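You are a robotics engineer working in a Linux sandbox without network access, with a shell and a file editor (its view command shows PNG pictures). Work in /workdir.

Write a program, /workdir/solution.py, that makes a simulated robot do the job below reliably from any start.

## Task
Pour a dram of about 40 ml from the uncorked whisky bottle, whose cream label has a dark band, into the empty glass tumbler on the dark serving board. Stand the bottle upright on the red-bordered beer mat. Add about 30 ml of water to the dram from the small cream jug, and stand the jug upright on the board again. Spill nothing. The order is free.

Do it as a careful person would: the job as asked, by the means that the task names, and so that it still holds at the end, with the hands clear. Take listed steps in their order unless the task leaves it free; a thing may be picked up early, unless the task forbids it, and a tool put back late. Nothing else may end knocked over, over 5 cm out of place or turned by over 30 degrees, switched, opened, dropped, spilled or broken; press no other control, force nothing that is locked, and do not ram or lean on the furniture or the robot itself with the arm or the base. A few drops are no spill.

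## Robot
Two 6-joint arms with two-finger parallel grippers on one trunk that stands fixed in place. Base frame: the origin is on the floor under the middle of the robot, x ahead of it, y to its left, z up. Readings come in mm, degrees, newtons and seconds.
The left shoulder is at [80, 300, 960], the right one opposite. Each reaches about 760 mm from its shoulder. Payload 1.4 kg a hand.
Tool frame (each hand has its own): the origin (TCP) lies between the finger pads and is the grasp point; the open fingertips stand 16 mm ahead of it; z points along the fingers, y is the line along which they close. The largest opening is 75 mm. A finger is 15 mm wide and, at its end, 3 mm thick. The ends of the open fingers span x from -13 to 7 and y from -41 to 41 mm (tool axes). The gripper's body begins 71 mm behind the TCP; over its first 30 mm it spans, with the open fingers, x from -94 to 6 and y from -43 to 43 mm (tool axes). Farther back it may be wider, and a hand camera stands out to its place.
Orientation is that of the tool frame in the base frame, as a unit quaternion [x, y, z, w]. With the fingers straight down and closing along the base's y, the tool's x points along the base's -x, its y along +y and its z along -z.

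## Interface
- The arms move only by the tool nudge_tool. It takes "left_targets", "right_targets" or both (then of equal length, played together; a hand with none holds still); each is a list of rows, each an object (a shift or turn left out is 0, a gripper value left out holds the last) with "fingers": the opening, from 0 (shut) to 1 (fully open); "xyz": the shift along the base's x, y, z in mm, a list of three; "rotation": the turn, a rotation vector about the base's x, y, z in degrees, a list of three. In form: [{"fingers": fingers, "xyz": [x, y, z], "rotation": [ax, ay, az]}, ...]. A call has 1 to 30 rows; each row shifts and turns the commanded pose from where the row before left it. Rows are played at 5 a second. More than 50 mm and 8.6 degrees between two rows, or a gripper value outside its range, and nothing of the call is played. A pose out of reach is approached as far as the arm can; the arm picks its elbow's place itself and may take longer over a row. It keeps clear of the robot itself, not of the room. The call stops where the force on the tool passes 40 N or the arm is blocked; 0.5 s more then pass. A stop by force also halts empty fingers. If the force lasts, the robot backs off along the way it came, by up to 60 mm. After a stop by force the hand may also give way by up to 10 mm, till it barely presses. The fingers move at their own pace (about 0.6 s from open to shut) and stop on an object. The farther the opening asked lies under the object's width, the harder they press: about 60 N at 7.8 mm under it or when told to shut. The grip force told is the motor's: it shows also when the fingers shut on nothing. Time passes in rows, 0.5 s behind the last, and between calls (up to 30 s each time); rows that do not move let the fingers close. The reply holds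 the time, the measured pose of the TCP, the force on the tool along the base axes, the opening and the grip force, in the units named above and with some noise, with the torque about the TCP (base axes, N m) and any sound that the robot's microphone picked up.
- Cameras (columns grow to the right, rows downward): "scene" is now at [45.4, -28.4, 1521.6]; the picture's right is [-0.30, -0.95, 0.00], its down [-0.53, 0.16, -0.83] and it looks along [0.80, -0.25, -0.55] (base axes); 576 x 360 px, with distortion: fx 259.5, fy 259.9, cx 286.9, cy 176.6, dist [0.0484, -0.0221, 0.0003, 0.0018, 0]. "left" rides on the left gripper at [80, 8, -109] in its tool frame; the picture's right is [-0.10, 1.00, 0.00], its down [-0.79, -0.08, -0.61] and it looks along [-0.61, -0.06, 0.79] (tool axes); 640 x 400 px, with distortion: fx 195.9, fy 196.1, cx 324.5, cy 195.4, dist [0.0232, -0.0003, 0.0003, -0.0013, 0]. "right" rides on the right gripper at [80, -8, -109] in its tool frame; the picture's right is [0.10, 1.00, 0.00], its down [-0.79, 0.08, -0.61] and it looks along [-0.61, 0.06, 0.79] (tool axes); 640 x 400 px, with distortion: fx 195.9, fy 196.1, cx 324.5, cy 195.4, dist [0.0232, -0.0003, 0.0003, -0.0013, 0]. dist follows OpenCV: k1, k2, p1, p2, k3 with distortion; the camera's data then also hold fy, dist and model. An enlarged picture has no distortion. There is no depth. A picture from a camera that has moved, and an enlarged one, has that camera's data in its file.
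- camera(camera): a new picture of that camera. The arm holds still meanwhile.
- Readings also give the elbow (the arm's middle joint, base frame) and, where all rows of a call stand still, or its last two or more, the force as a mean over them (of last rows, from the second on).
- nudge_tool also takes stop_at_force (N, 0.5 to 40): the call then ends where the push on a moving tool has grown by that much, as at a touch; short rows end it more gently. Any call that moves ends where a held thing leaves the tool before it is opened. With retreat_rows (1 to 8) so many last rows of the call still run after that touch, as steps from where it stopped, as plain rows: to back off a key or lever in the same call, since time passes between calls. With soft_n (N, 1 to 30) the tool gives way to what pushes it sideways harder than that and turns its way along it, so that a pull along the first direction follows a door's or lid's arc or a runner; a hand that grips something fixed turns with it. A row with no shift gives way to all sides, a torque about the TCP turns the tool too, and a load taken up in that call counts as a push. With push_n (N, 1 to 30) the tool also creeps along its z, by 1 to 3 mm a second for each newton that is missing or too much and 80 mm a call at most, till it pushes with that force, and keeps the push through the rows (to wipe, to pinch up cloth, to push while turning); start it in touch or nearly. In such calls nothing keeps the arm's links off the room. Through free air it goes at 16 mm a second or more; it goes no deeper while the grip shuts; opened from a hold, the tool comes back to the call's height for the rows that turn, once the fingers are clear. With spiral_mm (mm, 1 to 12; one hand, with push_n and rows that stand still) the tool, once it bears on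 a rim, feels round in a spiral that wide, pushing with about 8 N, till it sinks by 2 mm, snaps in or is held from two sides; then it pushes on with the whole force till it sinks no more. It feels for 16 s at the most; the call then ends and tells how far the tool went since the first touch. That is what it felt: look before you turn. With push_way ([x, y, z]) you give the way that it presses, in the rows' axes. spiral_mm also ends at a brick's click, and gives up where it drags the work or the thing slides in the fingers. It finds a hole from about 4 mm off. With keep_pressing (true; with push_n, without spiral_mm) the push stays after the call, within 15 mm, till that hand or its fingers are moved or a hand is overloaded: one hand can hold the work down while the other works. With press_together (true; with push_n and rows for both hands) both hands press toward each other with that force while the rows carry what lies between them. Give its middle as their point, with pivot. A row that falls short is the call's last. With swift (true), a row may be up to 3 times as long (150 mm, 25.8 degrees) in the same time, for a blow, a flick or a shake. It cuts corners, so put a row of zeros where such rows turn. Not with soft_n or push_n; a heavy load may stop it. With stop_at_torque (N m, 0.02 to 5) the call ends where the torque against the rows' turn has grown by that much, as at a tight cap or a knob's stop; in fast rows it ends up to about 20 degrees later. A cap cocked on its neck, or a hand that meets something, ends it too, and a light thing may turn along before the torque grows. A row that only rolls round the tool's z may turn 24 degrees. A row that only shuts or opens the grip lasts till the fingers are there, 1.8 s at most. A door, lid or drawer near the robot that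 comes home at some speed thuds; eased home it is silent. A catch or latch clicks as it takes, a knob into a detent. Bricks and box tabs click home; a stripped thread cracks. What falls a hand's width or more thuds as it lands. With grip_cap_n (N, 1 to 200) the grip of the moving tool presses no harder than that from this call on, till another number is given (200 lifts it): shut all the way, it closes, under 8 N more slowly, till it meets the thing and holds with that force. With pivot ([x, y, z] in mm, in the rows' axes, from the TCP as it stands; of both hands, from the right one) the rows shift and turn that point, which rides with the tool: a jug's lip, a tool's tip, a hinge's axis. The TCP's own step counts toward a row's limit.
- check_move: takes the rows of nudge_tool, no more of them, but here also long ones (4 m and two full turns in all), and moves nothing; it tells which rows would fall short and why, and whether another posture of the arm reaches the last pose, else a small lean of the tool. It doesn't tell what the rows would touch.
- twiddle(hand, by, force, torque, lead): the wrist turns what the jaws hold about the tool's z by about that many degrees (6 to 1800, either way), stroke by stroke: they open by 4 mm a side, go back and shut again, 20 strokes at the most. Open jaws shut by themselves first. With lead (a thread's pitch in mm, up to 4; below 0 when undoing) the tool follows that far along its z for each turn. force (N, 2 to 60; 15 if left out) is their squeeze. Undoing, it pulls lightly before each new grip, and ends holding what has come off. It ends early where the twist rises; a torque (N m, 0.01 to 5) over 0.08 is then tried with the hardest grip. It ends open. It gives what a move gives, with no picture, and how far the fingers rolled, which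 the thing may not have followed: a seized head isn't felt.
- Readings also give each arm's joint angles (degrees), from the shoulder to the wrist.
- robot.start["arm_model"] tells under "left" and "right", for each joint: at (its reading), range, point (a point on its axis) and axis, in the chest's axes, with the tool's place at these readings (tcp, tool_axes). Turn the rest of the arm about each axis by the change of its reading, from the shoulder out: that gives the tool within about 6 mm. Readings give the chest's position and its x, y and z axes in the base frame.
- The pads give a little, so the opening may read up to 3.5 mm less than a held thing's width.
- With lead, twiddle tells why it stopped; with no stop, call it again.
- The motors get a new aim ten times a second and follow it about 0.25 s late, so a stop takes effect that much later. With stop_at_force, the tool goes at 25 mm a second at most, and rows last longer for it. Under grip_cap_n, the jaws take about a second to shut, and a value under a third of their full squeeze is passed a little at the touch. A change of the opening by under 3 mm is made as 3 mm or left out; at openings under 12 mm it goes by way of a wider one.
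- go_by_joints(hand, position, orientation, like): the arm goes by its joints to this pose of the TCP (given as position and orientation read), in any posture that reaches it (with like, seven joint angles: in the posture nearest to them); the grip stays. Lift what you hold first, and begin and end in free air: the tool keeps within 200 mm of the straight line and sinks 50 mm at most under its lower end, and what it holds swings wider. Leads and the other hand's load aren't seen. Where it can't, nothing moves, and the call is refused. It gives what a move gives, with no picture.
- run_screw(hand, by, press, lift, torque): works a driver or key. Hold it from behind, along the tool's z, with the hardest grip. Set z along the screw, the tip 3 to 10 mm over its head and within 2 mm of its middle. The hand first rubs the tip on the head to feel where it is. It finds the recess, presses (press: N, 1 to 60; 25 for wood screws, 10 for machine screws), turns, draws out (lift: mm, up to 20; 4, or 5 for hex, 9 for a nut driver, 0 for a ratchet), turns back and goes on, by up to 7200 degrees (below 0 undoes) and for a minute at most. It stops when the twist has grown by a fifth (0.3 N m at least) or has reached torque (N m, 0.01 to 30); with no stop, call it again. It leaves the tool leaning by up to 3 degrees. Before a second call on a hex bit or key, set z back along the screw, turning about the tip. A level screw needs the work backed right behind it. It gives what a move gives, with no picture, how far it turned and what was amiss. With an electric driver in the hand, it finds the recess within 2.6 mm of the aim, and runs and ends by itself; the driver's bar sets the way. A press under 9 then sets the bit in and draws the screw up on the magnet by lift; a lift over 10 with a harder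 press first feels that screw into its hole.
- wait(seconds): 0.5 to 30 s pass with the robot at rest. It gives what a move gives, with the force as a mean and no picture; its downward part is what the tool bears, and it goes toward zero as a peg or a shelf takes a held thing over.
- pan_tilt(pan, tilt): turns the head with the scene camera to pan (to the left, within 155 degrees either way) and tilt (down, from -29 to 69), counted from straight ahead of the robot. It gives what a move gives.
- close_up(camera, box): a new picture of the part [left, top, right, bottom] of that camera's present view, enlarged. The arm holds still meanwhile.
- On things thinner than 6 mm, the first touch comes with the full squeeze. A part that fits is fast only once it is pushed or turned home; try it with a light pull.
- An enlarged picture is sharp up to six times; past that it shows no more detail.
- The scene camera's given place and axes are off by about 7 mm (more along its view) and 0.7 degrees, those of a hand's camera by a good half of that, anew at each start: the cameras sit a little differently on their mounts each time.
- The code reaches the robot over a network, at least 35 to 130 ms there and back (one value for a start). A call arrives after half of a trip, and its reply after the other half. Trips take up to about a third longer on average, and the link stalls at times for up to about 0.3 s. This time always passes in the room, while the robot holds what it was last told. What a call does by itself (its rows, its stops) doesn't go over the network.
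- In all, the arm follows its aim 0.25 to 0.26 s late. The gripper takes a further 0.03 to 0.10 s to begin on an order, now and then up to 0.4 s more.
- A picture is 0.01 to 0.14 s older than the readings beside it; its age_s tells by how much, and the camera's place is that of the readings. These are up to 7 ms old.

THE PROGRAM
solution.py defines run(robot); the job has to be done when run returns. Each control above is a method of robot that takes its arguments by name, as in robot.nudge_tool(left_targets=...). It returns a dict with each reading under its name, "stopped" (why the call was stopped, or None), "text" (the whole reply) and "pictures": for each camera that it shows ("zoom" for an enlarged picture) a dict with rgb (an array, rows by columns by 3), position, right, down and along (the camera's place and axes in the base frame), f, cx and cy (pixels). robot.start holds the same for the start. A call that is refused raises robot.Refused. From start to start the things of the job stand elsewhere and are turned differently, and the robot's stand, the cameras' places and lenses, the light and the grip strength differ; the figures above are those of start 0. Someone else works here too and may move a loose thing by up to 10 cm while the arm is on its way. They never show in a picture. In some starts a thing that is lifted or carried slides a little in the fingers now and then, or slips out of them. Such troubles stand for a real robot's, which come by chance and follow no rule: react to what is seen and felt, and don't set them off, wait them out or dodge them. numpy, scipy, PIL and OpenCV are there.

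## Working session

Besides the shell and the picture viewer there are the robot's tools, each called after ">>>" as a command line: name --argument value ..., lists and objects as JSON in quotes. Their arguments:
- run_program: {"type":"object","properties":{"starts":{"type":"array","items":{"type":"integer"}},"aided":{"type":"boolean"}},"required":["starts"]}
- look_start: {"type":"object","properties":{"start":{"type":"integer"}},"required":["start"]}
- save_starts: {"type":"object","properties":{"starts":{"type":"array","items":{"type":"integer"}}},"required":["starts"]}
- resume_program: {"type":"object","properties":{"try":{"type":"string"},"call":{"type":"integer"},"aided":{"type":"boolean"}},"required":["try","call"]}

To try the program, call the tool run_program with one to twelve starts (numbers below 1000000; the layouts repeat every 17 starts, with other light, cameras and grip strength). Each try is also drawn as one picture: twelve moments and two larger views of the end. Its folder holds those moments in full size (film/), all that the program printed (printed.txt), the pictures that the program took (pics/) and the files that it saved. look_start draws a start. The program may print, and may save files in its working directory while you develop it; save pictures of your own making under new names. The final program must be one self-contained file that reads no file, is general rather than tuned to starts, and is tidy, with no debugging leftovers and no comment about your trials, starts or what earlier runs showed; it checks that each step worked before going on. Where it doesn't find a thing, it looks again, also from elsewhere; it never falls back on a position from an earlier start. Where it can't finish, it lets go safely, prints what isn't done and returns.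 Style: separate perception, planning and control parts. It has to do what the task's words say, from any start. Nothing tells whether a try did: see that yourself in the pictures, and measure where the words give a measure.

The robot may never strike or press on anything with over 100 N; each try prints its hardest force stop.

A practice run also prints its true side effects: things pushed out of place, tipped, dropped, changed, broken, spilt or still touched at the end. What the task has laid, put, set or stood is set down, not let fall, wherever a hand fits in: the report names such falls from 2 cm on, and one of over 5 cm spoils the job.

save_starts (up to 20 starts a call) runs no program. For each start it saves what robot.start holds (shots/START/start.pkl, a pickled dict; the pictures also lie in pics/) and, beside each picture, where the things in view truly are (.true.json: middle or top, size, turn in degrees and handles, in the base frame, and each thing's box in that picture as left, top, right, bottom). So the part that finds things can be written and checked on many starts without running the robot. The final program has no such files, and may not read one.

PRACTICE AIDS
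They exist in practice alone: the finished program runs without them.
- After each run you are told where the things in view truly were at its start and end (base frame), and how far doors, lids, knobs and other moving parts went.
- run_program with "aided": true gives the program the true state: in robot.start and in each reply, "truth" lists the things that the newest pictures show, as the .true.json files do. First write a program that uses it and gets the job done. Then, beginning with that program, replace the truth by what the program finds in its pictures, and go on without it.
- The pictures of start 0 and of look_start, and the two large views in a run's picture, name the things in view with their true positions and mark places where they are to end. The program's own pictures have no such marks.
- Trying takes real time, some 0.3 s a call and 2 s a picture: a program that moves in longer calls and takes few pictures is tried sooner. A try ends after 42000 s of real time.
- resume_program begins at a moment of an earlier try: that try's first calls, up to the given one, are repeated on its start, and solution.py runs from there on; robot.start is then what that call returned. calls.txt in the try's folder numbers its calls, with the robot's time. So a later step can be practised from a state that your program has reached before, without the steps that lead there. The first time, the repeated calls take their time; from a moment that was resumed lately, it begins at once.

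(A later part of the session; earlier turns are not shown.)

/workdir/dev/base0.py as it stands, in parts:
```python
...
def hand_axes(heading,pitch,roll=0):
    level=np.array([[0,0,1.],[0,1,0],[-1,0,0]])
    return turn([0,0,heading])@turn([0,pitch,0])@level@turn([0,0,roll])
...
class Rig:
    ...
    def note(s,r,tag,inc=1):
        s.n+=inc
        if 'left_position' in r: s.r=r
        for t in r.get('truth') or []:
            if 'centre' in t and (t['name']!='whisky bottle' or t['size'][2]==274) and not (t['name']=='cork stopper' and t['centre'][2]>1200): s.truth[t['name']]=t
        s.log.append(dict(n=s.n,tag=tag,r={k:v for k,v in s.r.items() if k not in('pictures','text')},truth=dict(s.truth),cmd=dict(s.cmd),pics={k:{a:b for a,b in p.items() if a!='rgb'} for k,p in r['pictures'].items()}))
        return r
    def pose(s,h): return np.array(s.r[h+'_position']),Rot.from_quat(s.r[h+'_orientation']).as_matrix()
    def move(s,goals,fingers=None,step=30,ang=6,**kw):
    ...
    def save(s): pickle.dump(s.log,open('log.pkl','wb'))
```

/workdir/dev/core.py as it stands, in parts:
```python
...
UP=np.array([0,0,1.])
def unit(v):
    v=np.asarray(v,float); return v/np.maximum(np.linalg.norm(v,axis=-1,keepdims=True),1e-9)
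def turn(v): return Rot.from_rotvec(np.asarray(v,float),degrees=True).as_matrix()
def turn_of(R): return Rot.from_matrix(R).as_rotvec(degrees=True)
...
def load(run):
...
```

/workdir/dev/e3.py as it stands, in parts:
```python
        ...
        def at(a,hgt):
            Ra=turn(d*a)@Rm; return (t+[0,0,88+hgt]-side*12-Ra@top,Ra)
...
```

View /workdir/dev/m1.png

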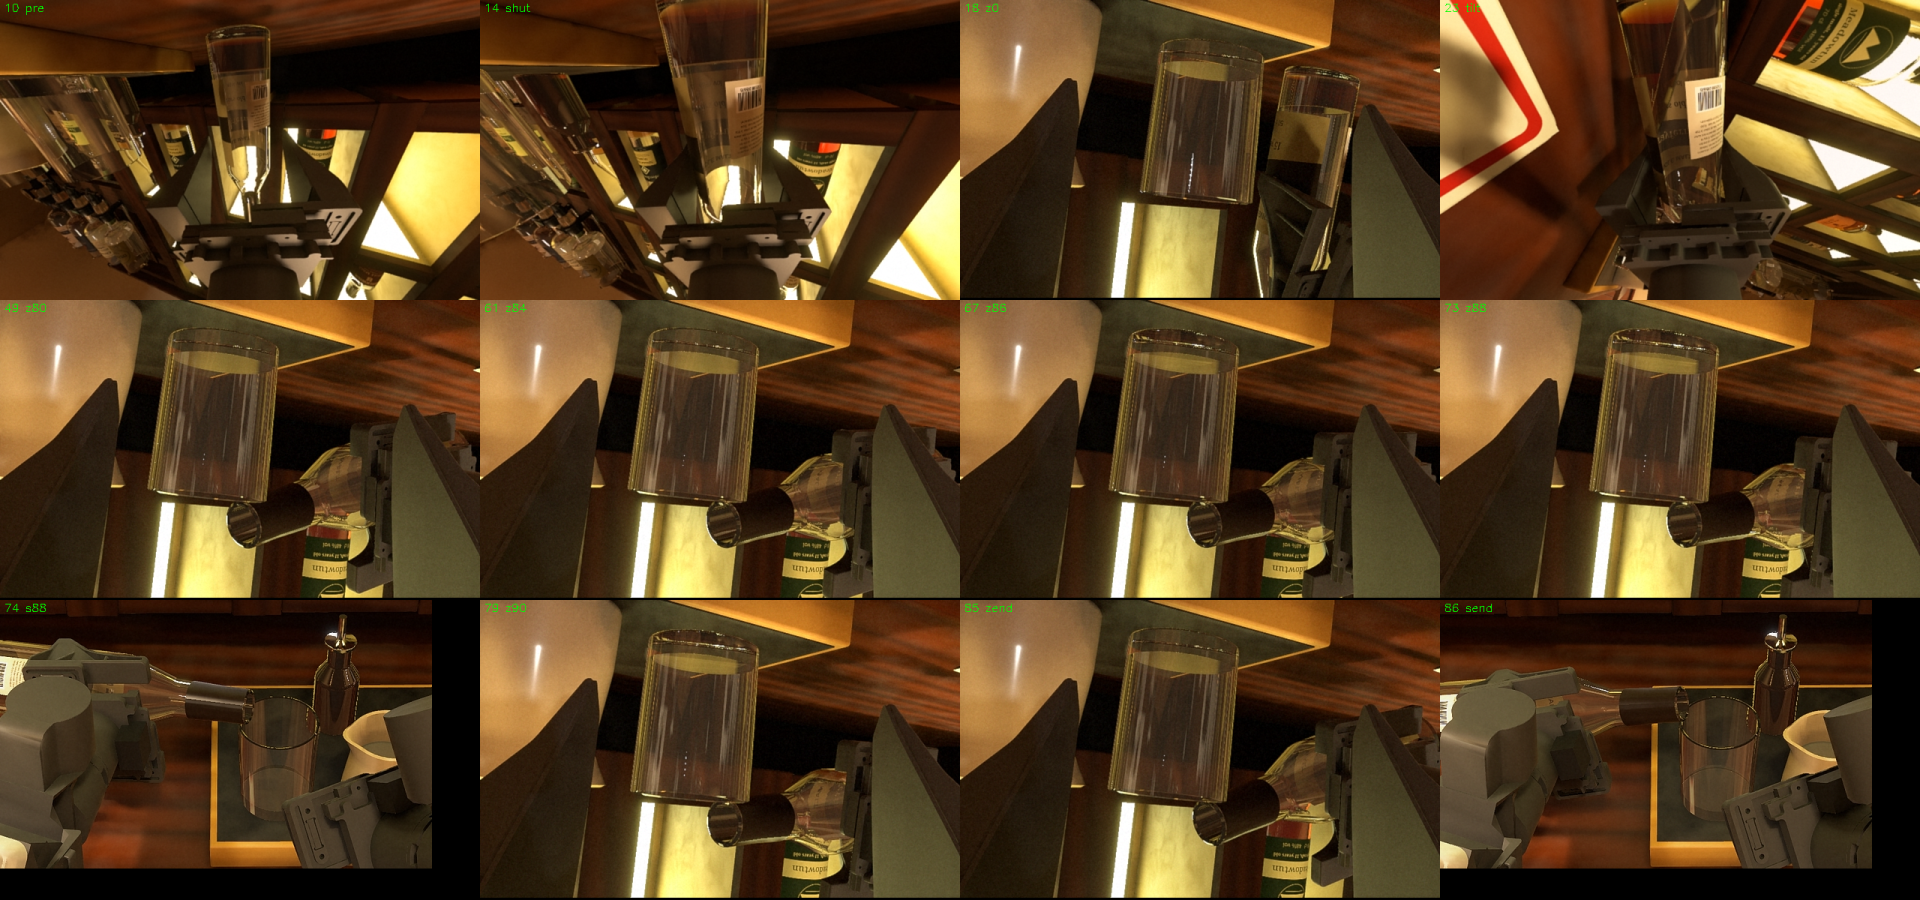

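```bash
cd /workdir/dev; cat > kin.py <<'E'
from core import *
LIVE=[0,1,3,4,5,6]
def cross(a,b):
    return np.stack([a[...,1]*b[...,2]-a[...,2]*b[...,1],a[...,2]*b[...,0]-a[...,0]*b[...,2],a[...,0]*b[...,1]-a[...,1]*b[...,0]],-1)
class Chain:
    def __init__(s,m,chest):
        s.at=np.array(m['at'])[LIVE]; s.rng=np.array(m['range'])[LIVE]; s.pt=np.array(m['point'])[LIVE]+chest; s.ax=unit(np.array(m['axis'])[LIVE])
        s.tcp=np.array(m['tcp'])+chest; s.R=Rot.from_matrix(np.array(m['tool_axes']).T).as_matrix()
    def fk(s,q,full=False):
        R=np.eye(3); t=np.zeros(3); P=[];A=[]
        for i in range(6):
            P.append(R@s.pt[i]+t); A.append(R@s.ax[i])
            Q=turn(s.ax[i]*(q[i]-s.at[i])); t=t+R@(s.pt[i]-Q@s.pt[i]); R=R@Q
        return (R@s.tcp+t,R@s.R)+((np.array(P),np.array(A)) if full else ())
    def ik(s,p,R,q):
        q=np.array(q,float)
        for i in range(20):
            p0,R0,P,A=s.fk(q,True); J=np.vstack([np.radians(np.cross(A,p0-P)).T,A.T])
            e=np.r_[p-p0,turn_of(R@R0.T)]; q+=np.linalg.solve(J,e)
            if np.abs(e).max()<1e-3: break
        return q
def chains(L):
    r=L[0]['r']; return {h:Chain(r['arm_model'][h],np.array(r['chest position'])) for h in('left','right')}
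E
cat > t3.py <<'E'
from kin import *
np.set_printoptions(precision=2,suppress=True,linewidth=200)
L=pickle.load(open(glob.glob('../runs/009*')[0]+'/log.pkl','rb')); C=chains(L)['left']; last=None
for l in L:
    if l['tag']!='move': continue
    q=np.array(l['r']['left_joint angles'])[LIVE]; p,R,P,A=C.fk(q,True)
    pm=np.array(l['r']['left_position']); Rm=Rot.from_quat(l['r']['left_orientation']).as_matrix()
    qm=C.ik(pm,Rm,q); qc=C.ik(*l['cmd']['left'],q)
    lever=np.einsum('ij,ij->i',np.cross(p-P,-UP),A)/1000
    if last is not None and (l['n']<45 or 78<l['n']<93): print(l['n'],'fk',np.abs(p-pm).max().round(1),'e',qm-qc,'mv',(qm-last).round(1),'lev',lever[1:])
    last=qm
for h in('left','right'): print(*chains(L)[h].fk([0,0,90,0,90,0],True),sep='\n') if h=='left' else print(chains(L)[h].fk([0,0,90,0,90,0],True)[3])
E
python3 t3.py
```

```text
2 fk 0.5 e [ 0.36  0.39  0.44 -0.46  0.61  0.36] mv [-12.6 -20.9  -6.6  -0.  -21.8 -27.2] lev [ 0.22  0.31  0.08  0.03 -0.  ]
5 fk 0.4 e [ 0.06 -0.83  0.92  0.58 -0.09 -0.14] mv [ 36.5  35.6  10.  -97.4  21.2  34.8] lev [ 0.53  0.46  0.23  0.   -0.  ]
6 fk 0.5 e [-0.06 -1.07  1.2  -0.04 -0.37 -0.1 ] mv [ -0.1  11.5 -11.6  -0.4  -0.3   0. ] lev [0.58 0.46 0.23 0.   0.  ]
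7 fk 0.5 e [-0.05 -0.68  0.53  0.08 -0.09 -0.24] mv [ 0.1  1.5 -1.9  0.2  0.7 -0.1] lev [ 0.59  0.46  0.23 -0.    0.  ]
8 fk 0.4 e [-0.06 -0.31 -0.14  0.18  0.06  0.  ] mv [-0.  -0.   0.  -0.1 -0.1  0.4] lev [ 0.59  0.46  0.23  0.   -0.  ]
9 fk 0.5 e [ 0.08  0.02 -0.23  0.02  0.44  0.07] mv [ 0.1 -0.   0.6 -0.2  0.2 -0.2] lev [ 0.59  0.46  0.23 -0.   -0.  ]
11 fk 0.5 e [ 0.03 -0.87  0.65 -0.39  0.31  0.08] mv [ -0.   13.8 -23.4   9.2  -0.1   0. ] lev [ 0.65  0.47  0.23 -0.   -0.  ]
13 fk 0.6 e [ 0.02 -0.85  0.65 -0.47 -0.17 -0.14] mv [-0.   0.   0.  -0.1 -0.5 -0.2] lev [ 0.65  0.47  0.23  0.   -0.  ]
15 fk 0.4 e [ 0.01  1.13  2.33  2.12 -0.04 -0.  ] mv [-0.  -0.  -6.4 12.6  0.1  0.1] lev [ 0.65  0.47  0.22  0.   -0.  ]
19 fk 0.2 e [-0.8   2.98  0.27  3.9   1.1  -0.07] mv [14.7 -6.2  9.5 -2.1 17.9 -7.4] lev [ 0.61  0.46  0.21 -0.02  0.01]
20 fk 0.7 e [ 0.58  1.95  0.14  3.37 -0.98  0.98] mv [ -3.8  -1.3  10.1 -12.6  -2.6 -29.9] lev [ 0.6   0.45  0.21 -0.02  0.03]
21 fk 0.4 e [ 0.67  0.55  0.24  5.74 -0.77  1.06] mv [ -2.5   1.9   6.5  -9.9  -0.  -20.6] lev [ 0.6   0.44  0.22 -0.02  0.04]
22 fk 0.2 e [ 0.36  0.82  0.27  5.26 -0.5   2.77] mv [-1.2  1.9  1.7 -5.3  0.2 -8.6] lev [ 0.6   0.43  0.22 -0.01  0.04]
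24 fk 0.6 e [ 0.35  0.63  0.21  4.9  -0.49  3.27] mv [-0.1  0.   0.1 -1.1  0.  -1.6] lev [ 0.6   0.43  0.22 -0.01  0.04]
27 fk 0.1 e [ 0.34  0.83  0.4   4.45 -0.58  3.74] mv [-0.1  0.   0.1 -0.4 -0.1 -0.6] lev [ 0.6   0.43  0.22 -0.01  0.04]
30 fk 0.2 e [ 0.44  0.99  0.46  3.99 -0.39  3.85] mv [ 0.  -0.  -0.  -0.4  0.2 -0.9] lev [ 0.6   0.43  0.22 -0.01  0.04]
33 fk 0.3 e [ 0.4   1.13  0.48  3.94 -0.4   4.79] mv [-0.1 -0.  -0.1  0.  -0.  -0.1] lev [ 0.6   0.43  0.22 -0.01  0.04]
36 fk 0.6 e [ 0.36  1.21  0.59  3.36 -0.52  4.57] mv [-0.1 -0.1  0.  -0.5 -0.1 -1.3] lev [ 0.6   0.43  0.22 -0.01  0.04]
39 fk 0.5 e [ 0.43  1.37  0.71  2.73 -0.34  4.52] mv [ 0.  -0.   0.  -0.5  0.2 -1.1] lev [ 0.6   0.43  0.22 -0.01  0.04]
42 fk 0.4 e [ 0.35  1.48  0.85  2.16 -0.48  4.27] mv [-0.1 -0.   0.1 -0.5 -0.1 -1.3] lev [ 0.6   0.44  0.22 -0.01  0.04]
81 fk 0.3 e [ 0.25  1.66  1.25  1.21 -0.48  4.43] mv [-0.1 -0.2  0.  -0.1 -0.  -1.3] lev [ 0.6   0.44  0.22 -0.01  0.04]
84 fk 0.4 e [ 0.09  0.88  0.85  4.27 -0.34  2.25] mv [ 0.2  1.1  0.9  2.6  0.1 14.3] lev [ 0.6   0.44  0.22 -0.01  0.04]
87 fk 0.2 e [-0.52  1.68  0.78  3.11  1.44 -1.82] mv [ 0.5  0.  -1.4  3.3  1.9 11.4] lev [ 0.6   0.43  0.21 -0.02  0.04]
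88 fk 0.8 e [-0.49  2.14  0.97  2.45  1.44 -1.4 ] mv [ 2.6 -2.8 -6.2 11.6  0.2 21.1] lev [ 0.6   0.45  0.21 -0.02  0.03]
89 fk 0.4 e [-1.83  0.98  2.1   5.55  4.33 -4.27] mv [  5.7   0.3 -10.7  15.6   3.5  38.3] lev [ 0.61  0.45  0.2  -0.02  0.01]
91 fk 0.5 e [ 0.99  0.47  1.03  3.48 -0.03  0.97] mv [-14.5   6.1  -6.9  -3.3 -21.4   2.3] lev [ 0.65  0.47  0.22  0.   -0.  ]
92 fk 0.2 e [ 0.97  0.25  0.59  3.97 -0.04  0.95] mv [-0.  -0.1  0.2 -0.3 -0.  -0. ] lev [ 0.65  0.47  0.22  0.   -0.  ]
[ 565.53  300.14 1240.02]
[[-0. -0.  1.]
 [ 0.  1.  0.]
 [-1.  0. -0.]]
[[  60.2   300.1   919.1 ]
 [  80.2   300.09  960.  ]
 [  80.23  300.04 1223.99]
 [ 325.19  300.13 1283.97]
 [ 399.15  300.12 1323.55]
 [ 434.49  300.16 1283.98]]
[[ 0.  0. -1.]
 [-0.  1.  0.]
 [-0.  1. -0.]
 [-0.  1. -0.]
 [ 0.  0.  1.]
 [-1. -0.  0.]]
[[ 0.  0.  1.]
 [ 0.  1.  0.]
 [ 0.  1.  0.]
 [ 0.  1.  0.]
 [ 0. -0. -1.]
 [ 1. -0.  0.]]
```

```bash
cd /workdir; cat > dev/e4.py <<'E'
def settle(g,h,p,R,n=3):
    for i in range(n):
        pm,Rm=g.pose(h)
        if np.linalg.norm(pm-p)<1: break
        pc,Rc=g.cmd[h]; g.move({h:(pc+(p-pm),R@Rm.T@Rc)})
def run(robot):
    g=Rig(robot); rng=np.random.default_rng(0)
    C=Chain(robot.start['arm_model']['left'],np.array(robot.start['chest position']))
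    def test(tag):
        q0=C.ik(*g.cmd['left'],np.array(g.r['left_joint angles'])[LIVE])
        sg=np.array([1,1,-1,1,1,1])*np.array([.5,1,1,1.5,1,1])
        def go(q,t): g.move({'left':C.fk(q)},step=10,ang=2); g.log[-1]['tag']=tag+t
        for a in list(np.arange(.5,4.1,.5))+list(np.arange(3.5,-4.1,-.5)): go(q0+sg*a,'ramp')
        for i in range(3): g.note(robot.wait(seconds=2),tag+'wait')
        for i in range(40): go(q0+rng.uniform(-1,1,6)*[5,4,5,8,8,8],'rand')
        go(q0,'rand')
    try:
        g.move({'left':([290,340,960],hand_axes(0,90)),'right':([280,-340,960],hand_axes(0,90))})
        g.move({'left':([300,350,1080],hand_axes(-20,55)),'right':([300,-350,1080],hand_axes(25,55))})
        g.move({'left':([520,300,1200],hand_axes(0,10))}); test('A')
        b=np.array([702,117,903.])
        R=hand_axes(-16,10); d=turn([0,0,-16])[:,0]; G=b+[0,0,105]
        g.move({'left':(G-110*d+[0,0,20],R)})
        g.move({'left':(G-60*d,R)}); settle(g,'left',G-60*d,R)
        g.move({'left':(g.cmd['left'][0]+68*d,g.cmd['left'][1])},step=8)
        g.move({'left':g.cmd['left']},fingers=0)
        g.move({'left':(g.cmd['left'][0]+[0,0,90],g.cmd['left'][1])},step=10)
        g.move({'left':([560,200,1240],hand_axes(-10,5))},step=15); test('B')
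        g.move({'left':([560,200,1200],hand_axes(-10,0,70))},step=15); test('C')
    finally: g.save()
E
(cat dev/base0.py; sed -n '2,/^def chains/p' dev/kin.py | head -n -1; cat dev/e4.py) > solution.py
```

```text
(no output)
```

>>> run_program --starts '[5,22]' --aided true

```text
start 5: the program ran to its end; ended at 355 s after 215 calls; force stops 0; side effects: malt tipped; malt is still touched; picture: runs/010_start5/film.png
truly, at the start (base frame, mm): 
truly, at the end (base frame, mm): whisky bottle middle [535.0, 178.0, 1133.0], turned -6.0 degrees; medium tumbler middle [614.0, -23.0, 975.0], turned 160.0 degrees; beer mat middle [563.0, 214.0, 904.0], turned -1.0 degrees; water jug middle [594.0, -151.0, 974.0], turned -90.0 degrees; serving board top [659.0, -167.0, 931.0], turned -90.0 degrees; cork stopper middle [608.0, 348.0, 919.0], turned -90.0 degrees; whisky bottle middle [868.0, 227.0, 1175.0], turned -95.0 degrees; glass jar middle [609.0, -294.0, 1006.0], turned -90.0 degrees; dasher top middle [709.0, -104.0, 1034.0], turned -90.0 degrees; cork stopper middle [868.0, 227.0, 1308.0], turned -95.0 degrees; dasher bottle middle [709.0, -104.0, 978.0], turned -90.0 degrees; serving board middle [659.0, -167.0, 917.0], turned -90.0 degrees

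start 22: the program ran to its end; ended at 362 s after 217 calls; force stops 0; side effects: malt tipped; malt is still touched; picture: runs/010_start22/film.png
truly, at the start (base frame, mm): 
truly, at the end (base frame, mm): whisky bottle middle [535.0, 174.0, 1138.0], turned -3.0 degrees; medium tumbler middle [614.0, -23.0, 975.0], turned 160.0 degrees; beer mat middle [563.0, 214.0, 904.0], turned -1.0 degrees; water jug middle [594.0, -151.0, 974.0], turned -90.0 degrees; serving board top [659.0, -167.0, 931.0], turned -90.0 degrees; cork stopper middle [608.0, 348.0, 919.0], turned -90.0 degrees; whisky bottle middle [868.0, 227.0, 1175.0], turned -95.0 degrees; glass jar middle [609.0, -294.0, 1006.0], turned -90.0 degrees; dasher top middle [709.0, -104.0, 1034.0], turned -90.0 degrees; cork stopper middle [868.0, 227.0, 1308.0], turned -95.0 degrees; dasher bottle middle [709.0, -104.0, 978.0], turned -90.0 degrees; serving board middle [659.0, -167.0, 917.0], turned -90.0 degrees
```

```bash
cd /workdir/dev; cat > plot.py <<'E'
import numpy as np, cv2
def plot(series,w=320,h=220,title='',line=False):
    im=np.full((h,w,3),255,np.uint8); X=np.concatenate([s[0] for s in series]); Y=np.concatenate([s[1] for s in series])
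    x0,x1,y0,y1=np.nanmin(X),np.nanmax(X)+1e-9,np.nanmin(Y),np.nanmax(Y)+1e-9
    f=lambda x,y:(int(35+(x-x0)/(x1-x0)*(w-45)),int(h-18-(y-y0)/(y1-y0)*(h-36)))
    for y in np.linspace(y0,y1,5): cv2.line(im,f(x0,y),f(x1,y),(220,220,220)); cv2.putText(im,'%.1f'%y,(0,f(x0,y)[1]+3),0,.35,(0,0,0))
    for x in np.linspace(x0,x1,5): cv2.line(im,f(x,y0),f(x,y1),(220,220,220)); cv2.putText(im,'%.1f'%x,(f(x,y0)[0]-15,h-4),0,.35,(0,0,0))
    for s,c in zip(series,[(255,0,0),(0,0,255),(0,150,0),(0,150,200),(150,0,150),(0,0,0)]*5):
        P=[f(x,y) for x,y in zip(*s[:2]) if np.isfinite(y)]
        for p in P: cv2.circle(im,p,2,c,-1)
        if line: cv2.polylines(im,[np.array(P)],False,c)
    cv2.putText(im,title,(40,12),0,.4,(0,0,0)); return im
E
cat > t4.py <<'E'
from kin import *
from plot import plot
np.set_printoptions(precision=2,suppress=True,linewidth=200)
D={}
for s in (5,22):
  L=pickle.load(open(f'../runs/010_start{s}/log.pkl','rb')); C=chains(L)['left']; last=None
  for l in L:
    q=np.array(l['r']['left_joint angles'])[LIVE]; p,R,P,A=C.fk(q,True)
    qc=C.ik(*l['cmd']['left'],q)
    if last is not None: D.setdefault((s,l['tag']),[]).append(np.r_[q-qc,q-last,qc,l['r']['left_wrist_force']])
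    last=q
D={k:np.array(v) for k,v in D.items()}
for k in D:
    if 'wait' in k[1] and k[0]==5: print(k,D[k][:,6:12].sum(0),D[k][:,18:].mean(0))
rows=[np.hstack([plot([(D[s,t+k][:,6+j],D[s,t+k][:,j]) for s in (5,22) for k in ('rand','ramp')],title=f'{t} J{j+1} err vs move') for j in range(6)]) for t in 'ABC']
rows.append(np.hstack([plot([(D[5,t+'ramp'][:,12+j]-D[5,t+'ramp'][0,12+j],D[5,t+'ramp'][:,12+j]-D[5,t+'ramp'][0,12+j]+D[5,t+'ramp'][:,j]) for t in 'ABC'],title='q vs cmd',line=True) for j in range(6)]))
cv2.imwrite('m1.png',np.vstack(rows))
E
python3 t4.py
```

```text
(5, 'Await') [0. 0. 0. 0. 0. 0.] [ 3.23 -0.43  2.9 ]
(5, 'Bwait') [-0.1  0.   0.   0.   0.   0. ] [ 5.   -1.57 -2.27]
(5, 'Cwait') [0. 0. 0. 0. 0. 0.] [ 4.23 -1.93 -4.23]
```

View /workdir/dev/m1.png

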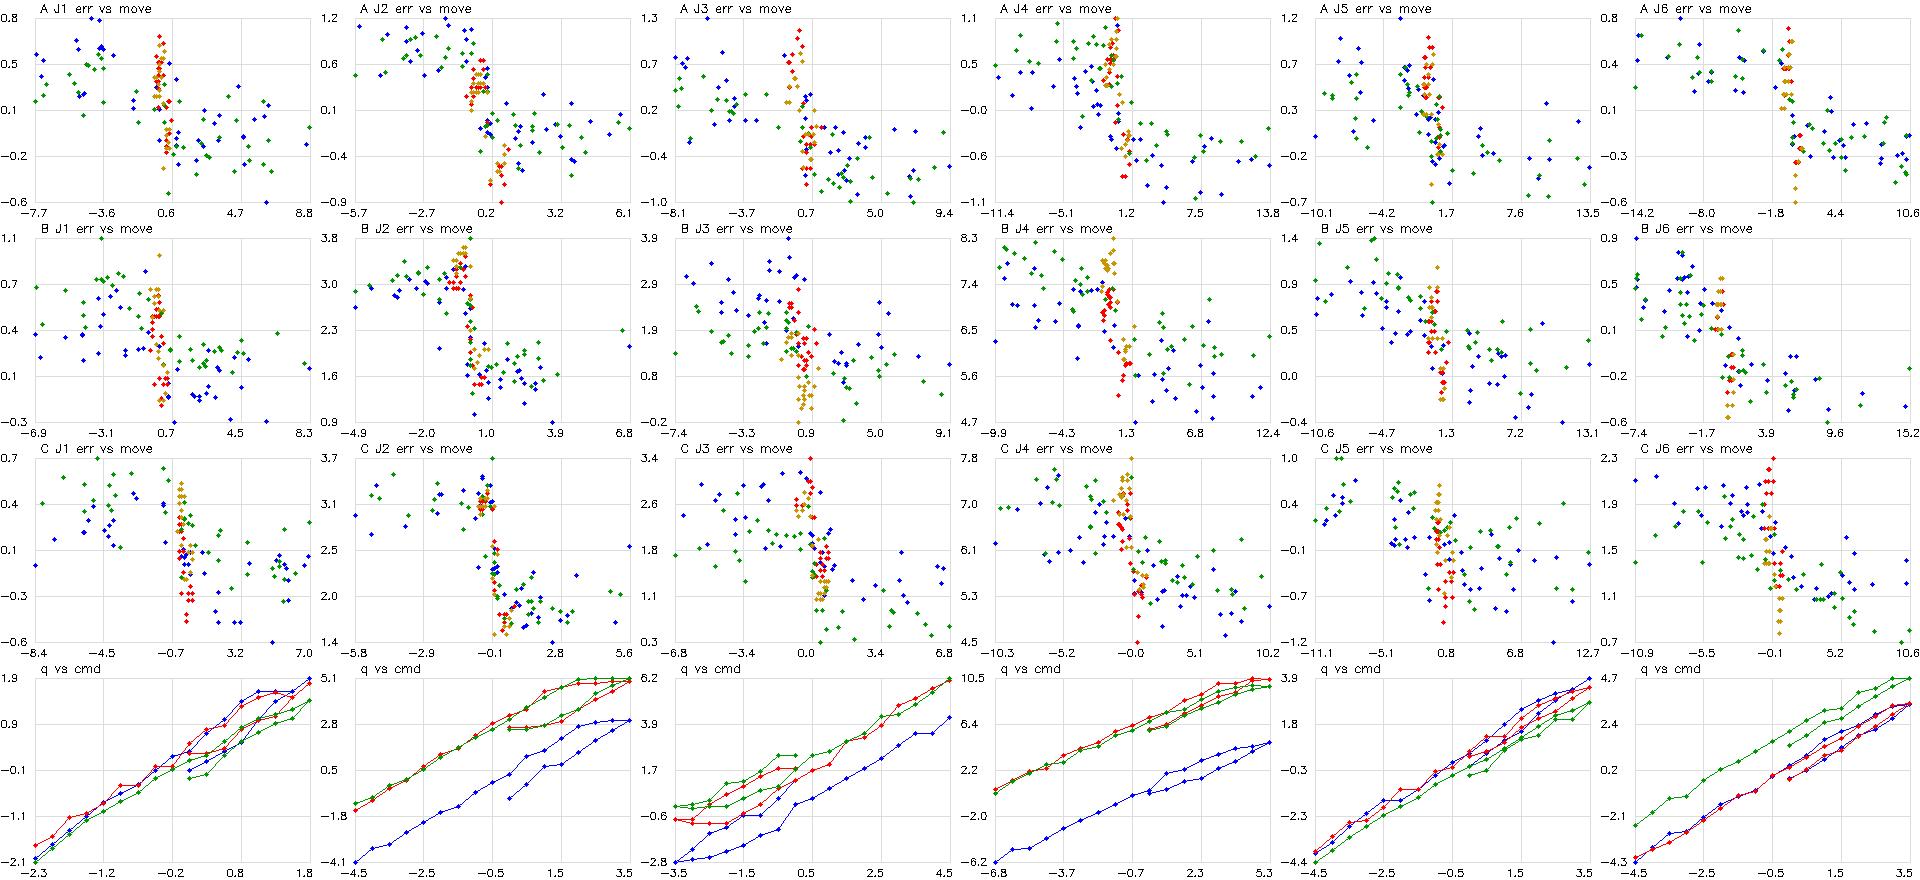

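```bash
cd /workdir/dev; cat >> t4.py <<'E'
print()
for s in (5,22):
  for t in 'ABC':
    for kind in('rand','ramp'):
      d=D[s,t+kind]; res=np.full((len(d),6),np.nan); F=[];M=[]
      for j in range(6):
        ok=np.abs(d[:,6+j])>0.15; A=np.c_[np.ones(len(d)),-np.sign(d[:,6+j])]
        c=np.linalg.lstsq(A[ok],d[ok,j],rcond=None)[0]; F.append(c[1]);M.append(c[0]); res[ok,j]=(d[:,j]-A@c)[ok]
      ok=np.isfinite(res).all(1); q=d[:,12:18].mean(0); p0,R0,P,A=C.fk(q,True); J=np.vstack([np.radians(np.cross(A,p0-P)).T,A.T])
      X=res[ok]@J.T
      print(s,t,kind,'sag',np.array(M),'fr',np.array(F),'sd',np.nanstd(res,0),'cart',X.std(0),'ac %.2f'%np.corrcoef(X[1:,1],X[:-1,1])[0,1])
E
python3 t4.py | tail -12
```

```text
5 A rand sag [ 0.18  0.34  0.09 -0.28  0.19  0.13] fr [0.23 0.48 0.38 0.43 0.3  0.28] sd [0.24 0.28 0.37 0.3  0.28 0.14] cart [1.26 1.4  2.84 0.14 0.38 0.22] ac 0.35
5 A ramp sag [ 0.2  -0.08  0.26 -0.07  0.39  0.08] fr [0.21 0.51 0.56 0.55 0.22 0.31] sd [0.14 0.16 0.2  0.26 0.19 0.12] cart [0.55 0.66 0.74 0.13 0.17 0.12] ac 0.43
5 B rand sag [0.2  2.21 2.11 6.18 0.35 0.12] fr [0.21 0.69 0.58 0.72 0.29 0.33] sd [0.16 0.3  0.58 0.5  0.25 0.18] cart [1.19 1.37 2.2  0.21 0.37 0.2 ] ac 0.24
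5 B ramp sag [0.25 2.33 1.84 6.36 0.28 0.05] fr [0.16 0.83 0.49 0.62 0.23 0.24] sd [0.15 0.13 0.24 0.23 0.15 0.1 ] cart [0.76 0.68 1.42 0.12 0.22 0.11] ac 0.27
5 C rand sag [ 0.03  2.46  2.06  5.9  -0.12  1.59] fr [0.2  0.62 0.53 0.6  0.26 0.31] sd [0.18 0.28 0.44 0.4  0.34 0.15] cart [1.18 1.25 2.31 0.23 0.35 0.3 ] ac 0.16
5 C ramp sag [-0.05  2.41  2.17  5.93 -0.32  1.66] fr [0.21 0.71 0.55 0.7  0.25 0.35] sd [0.13 0.09 0.16 0.36 0.21 0.14] cart [0.4  0.29 1.04 0.13 0.19 0.09] ac 0.16
22 A rand sag [ 0.07  0.26 -0.15  0.11  0.1   0.12] fr [0.23 0.42 0.42 0.49 0.25 0.3 ] sd [0.18 0.25 0.23 0.27 0.25 0.14] cart [0.94 0.88 1.52 0.15 0.24 0.16] ac 0.56
22 A ramp sag [ 0.12 -0.06  0.15  0.11  0.17 -0.03] fr [0.23 0.42 0.25 0.47 0.26 0.32] sd [0.1  0.11 0.18 0.22 0.15 0.13] cart [0.32 0.53 1.01 0.13 0.2  0.1 ] ac -0.33
22 B rand sag [0.45 2.46 1.3  6.89 0.62 0.01] fr [0.22 0.62 0.48 0.69 0.3  0.29] sd [0.12 0.24 0.4  0.4  0.21 0.19] cart [1.01 1.19 2.18 0.21 0.39 0.16] ac 0.32
22 B ramp sag [ 0.35  2.67  0.98  6.96  0.31 -0.02] fr [0.26 0.77 0.55 0.81 0.33 0.36] sd [0.16 0.11 0.24 0.23 0.17 0.13] cart [0.47 0.61 1.45 0.14 0.22 0.07] ac 0.46
22 C rand sag [0.23 2.47 1.4  6.34 0.13 1.35] fr [0.2  0.62 0.63 0.57 0.27 0.27] sd [0.19 0.2  0.38 0.38 0.35 0.2 ] cart [0.98 1.19 2.42 0.28 0.36 0.32] ac 0.35
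22 C ramp sag [0.21 2.36 1.89 6.31 0.06 1.25] fr [0.18 0.75 0.69 0.75 0.21 0.28] sd [0.11 0.1  0.22 0.28 0.25 0.13] cart [0.5  0.47 0.98 0.15 0.17 0.15] ac 0.21
```

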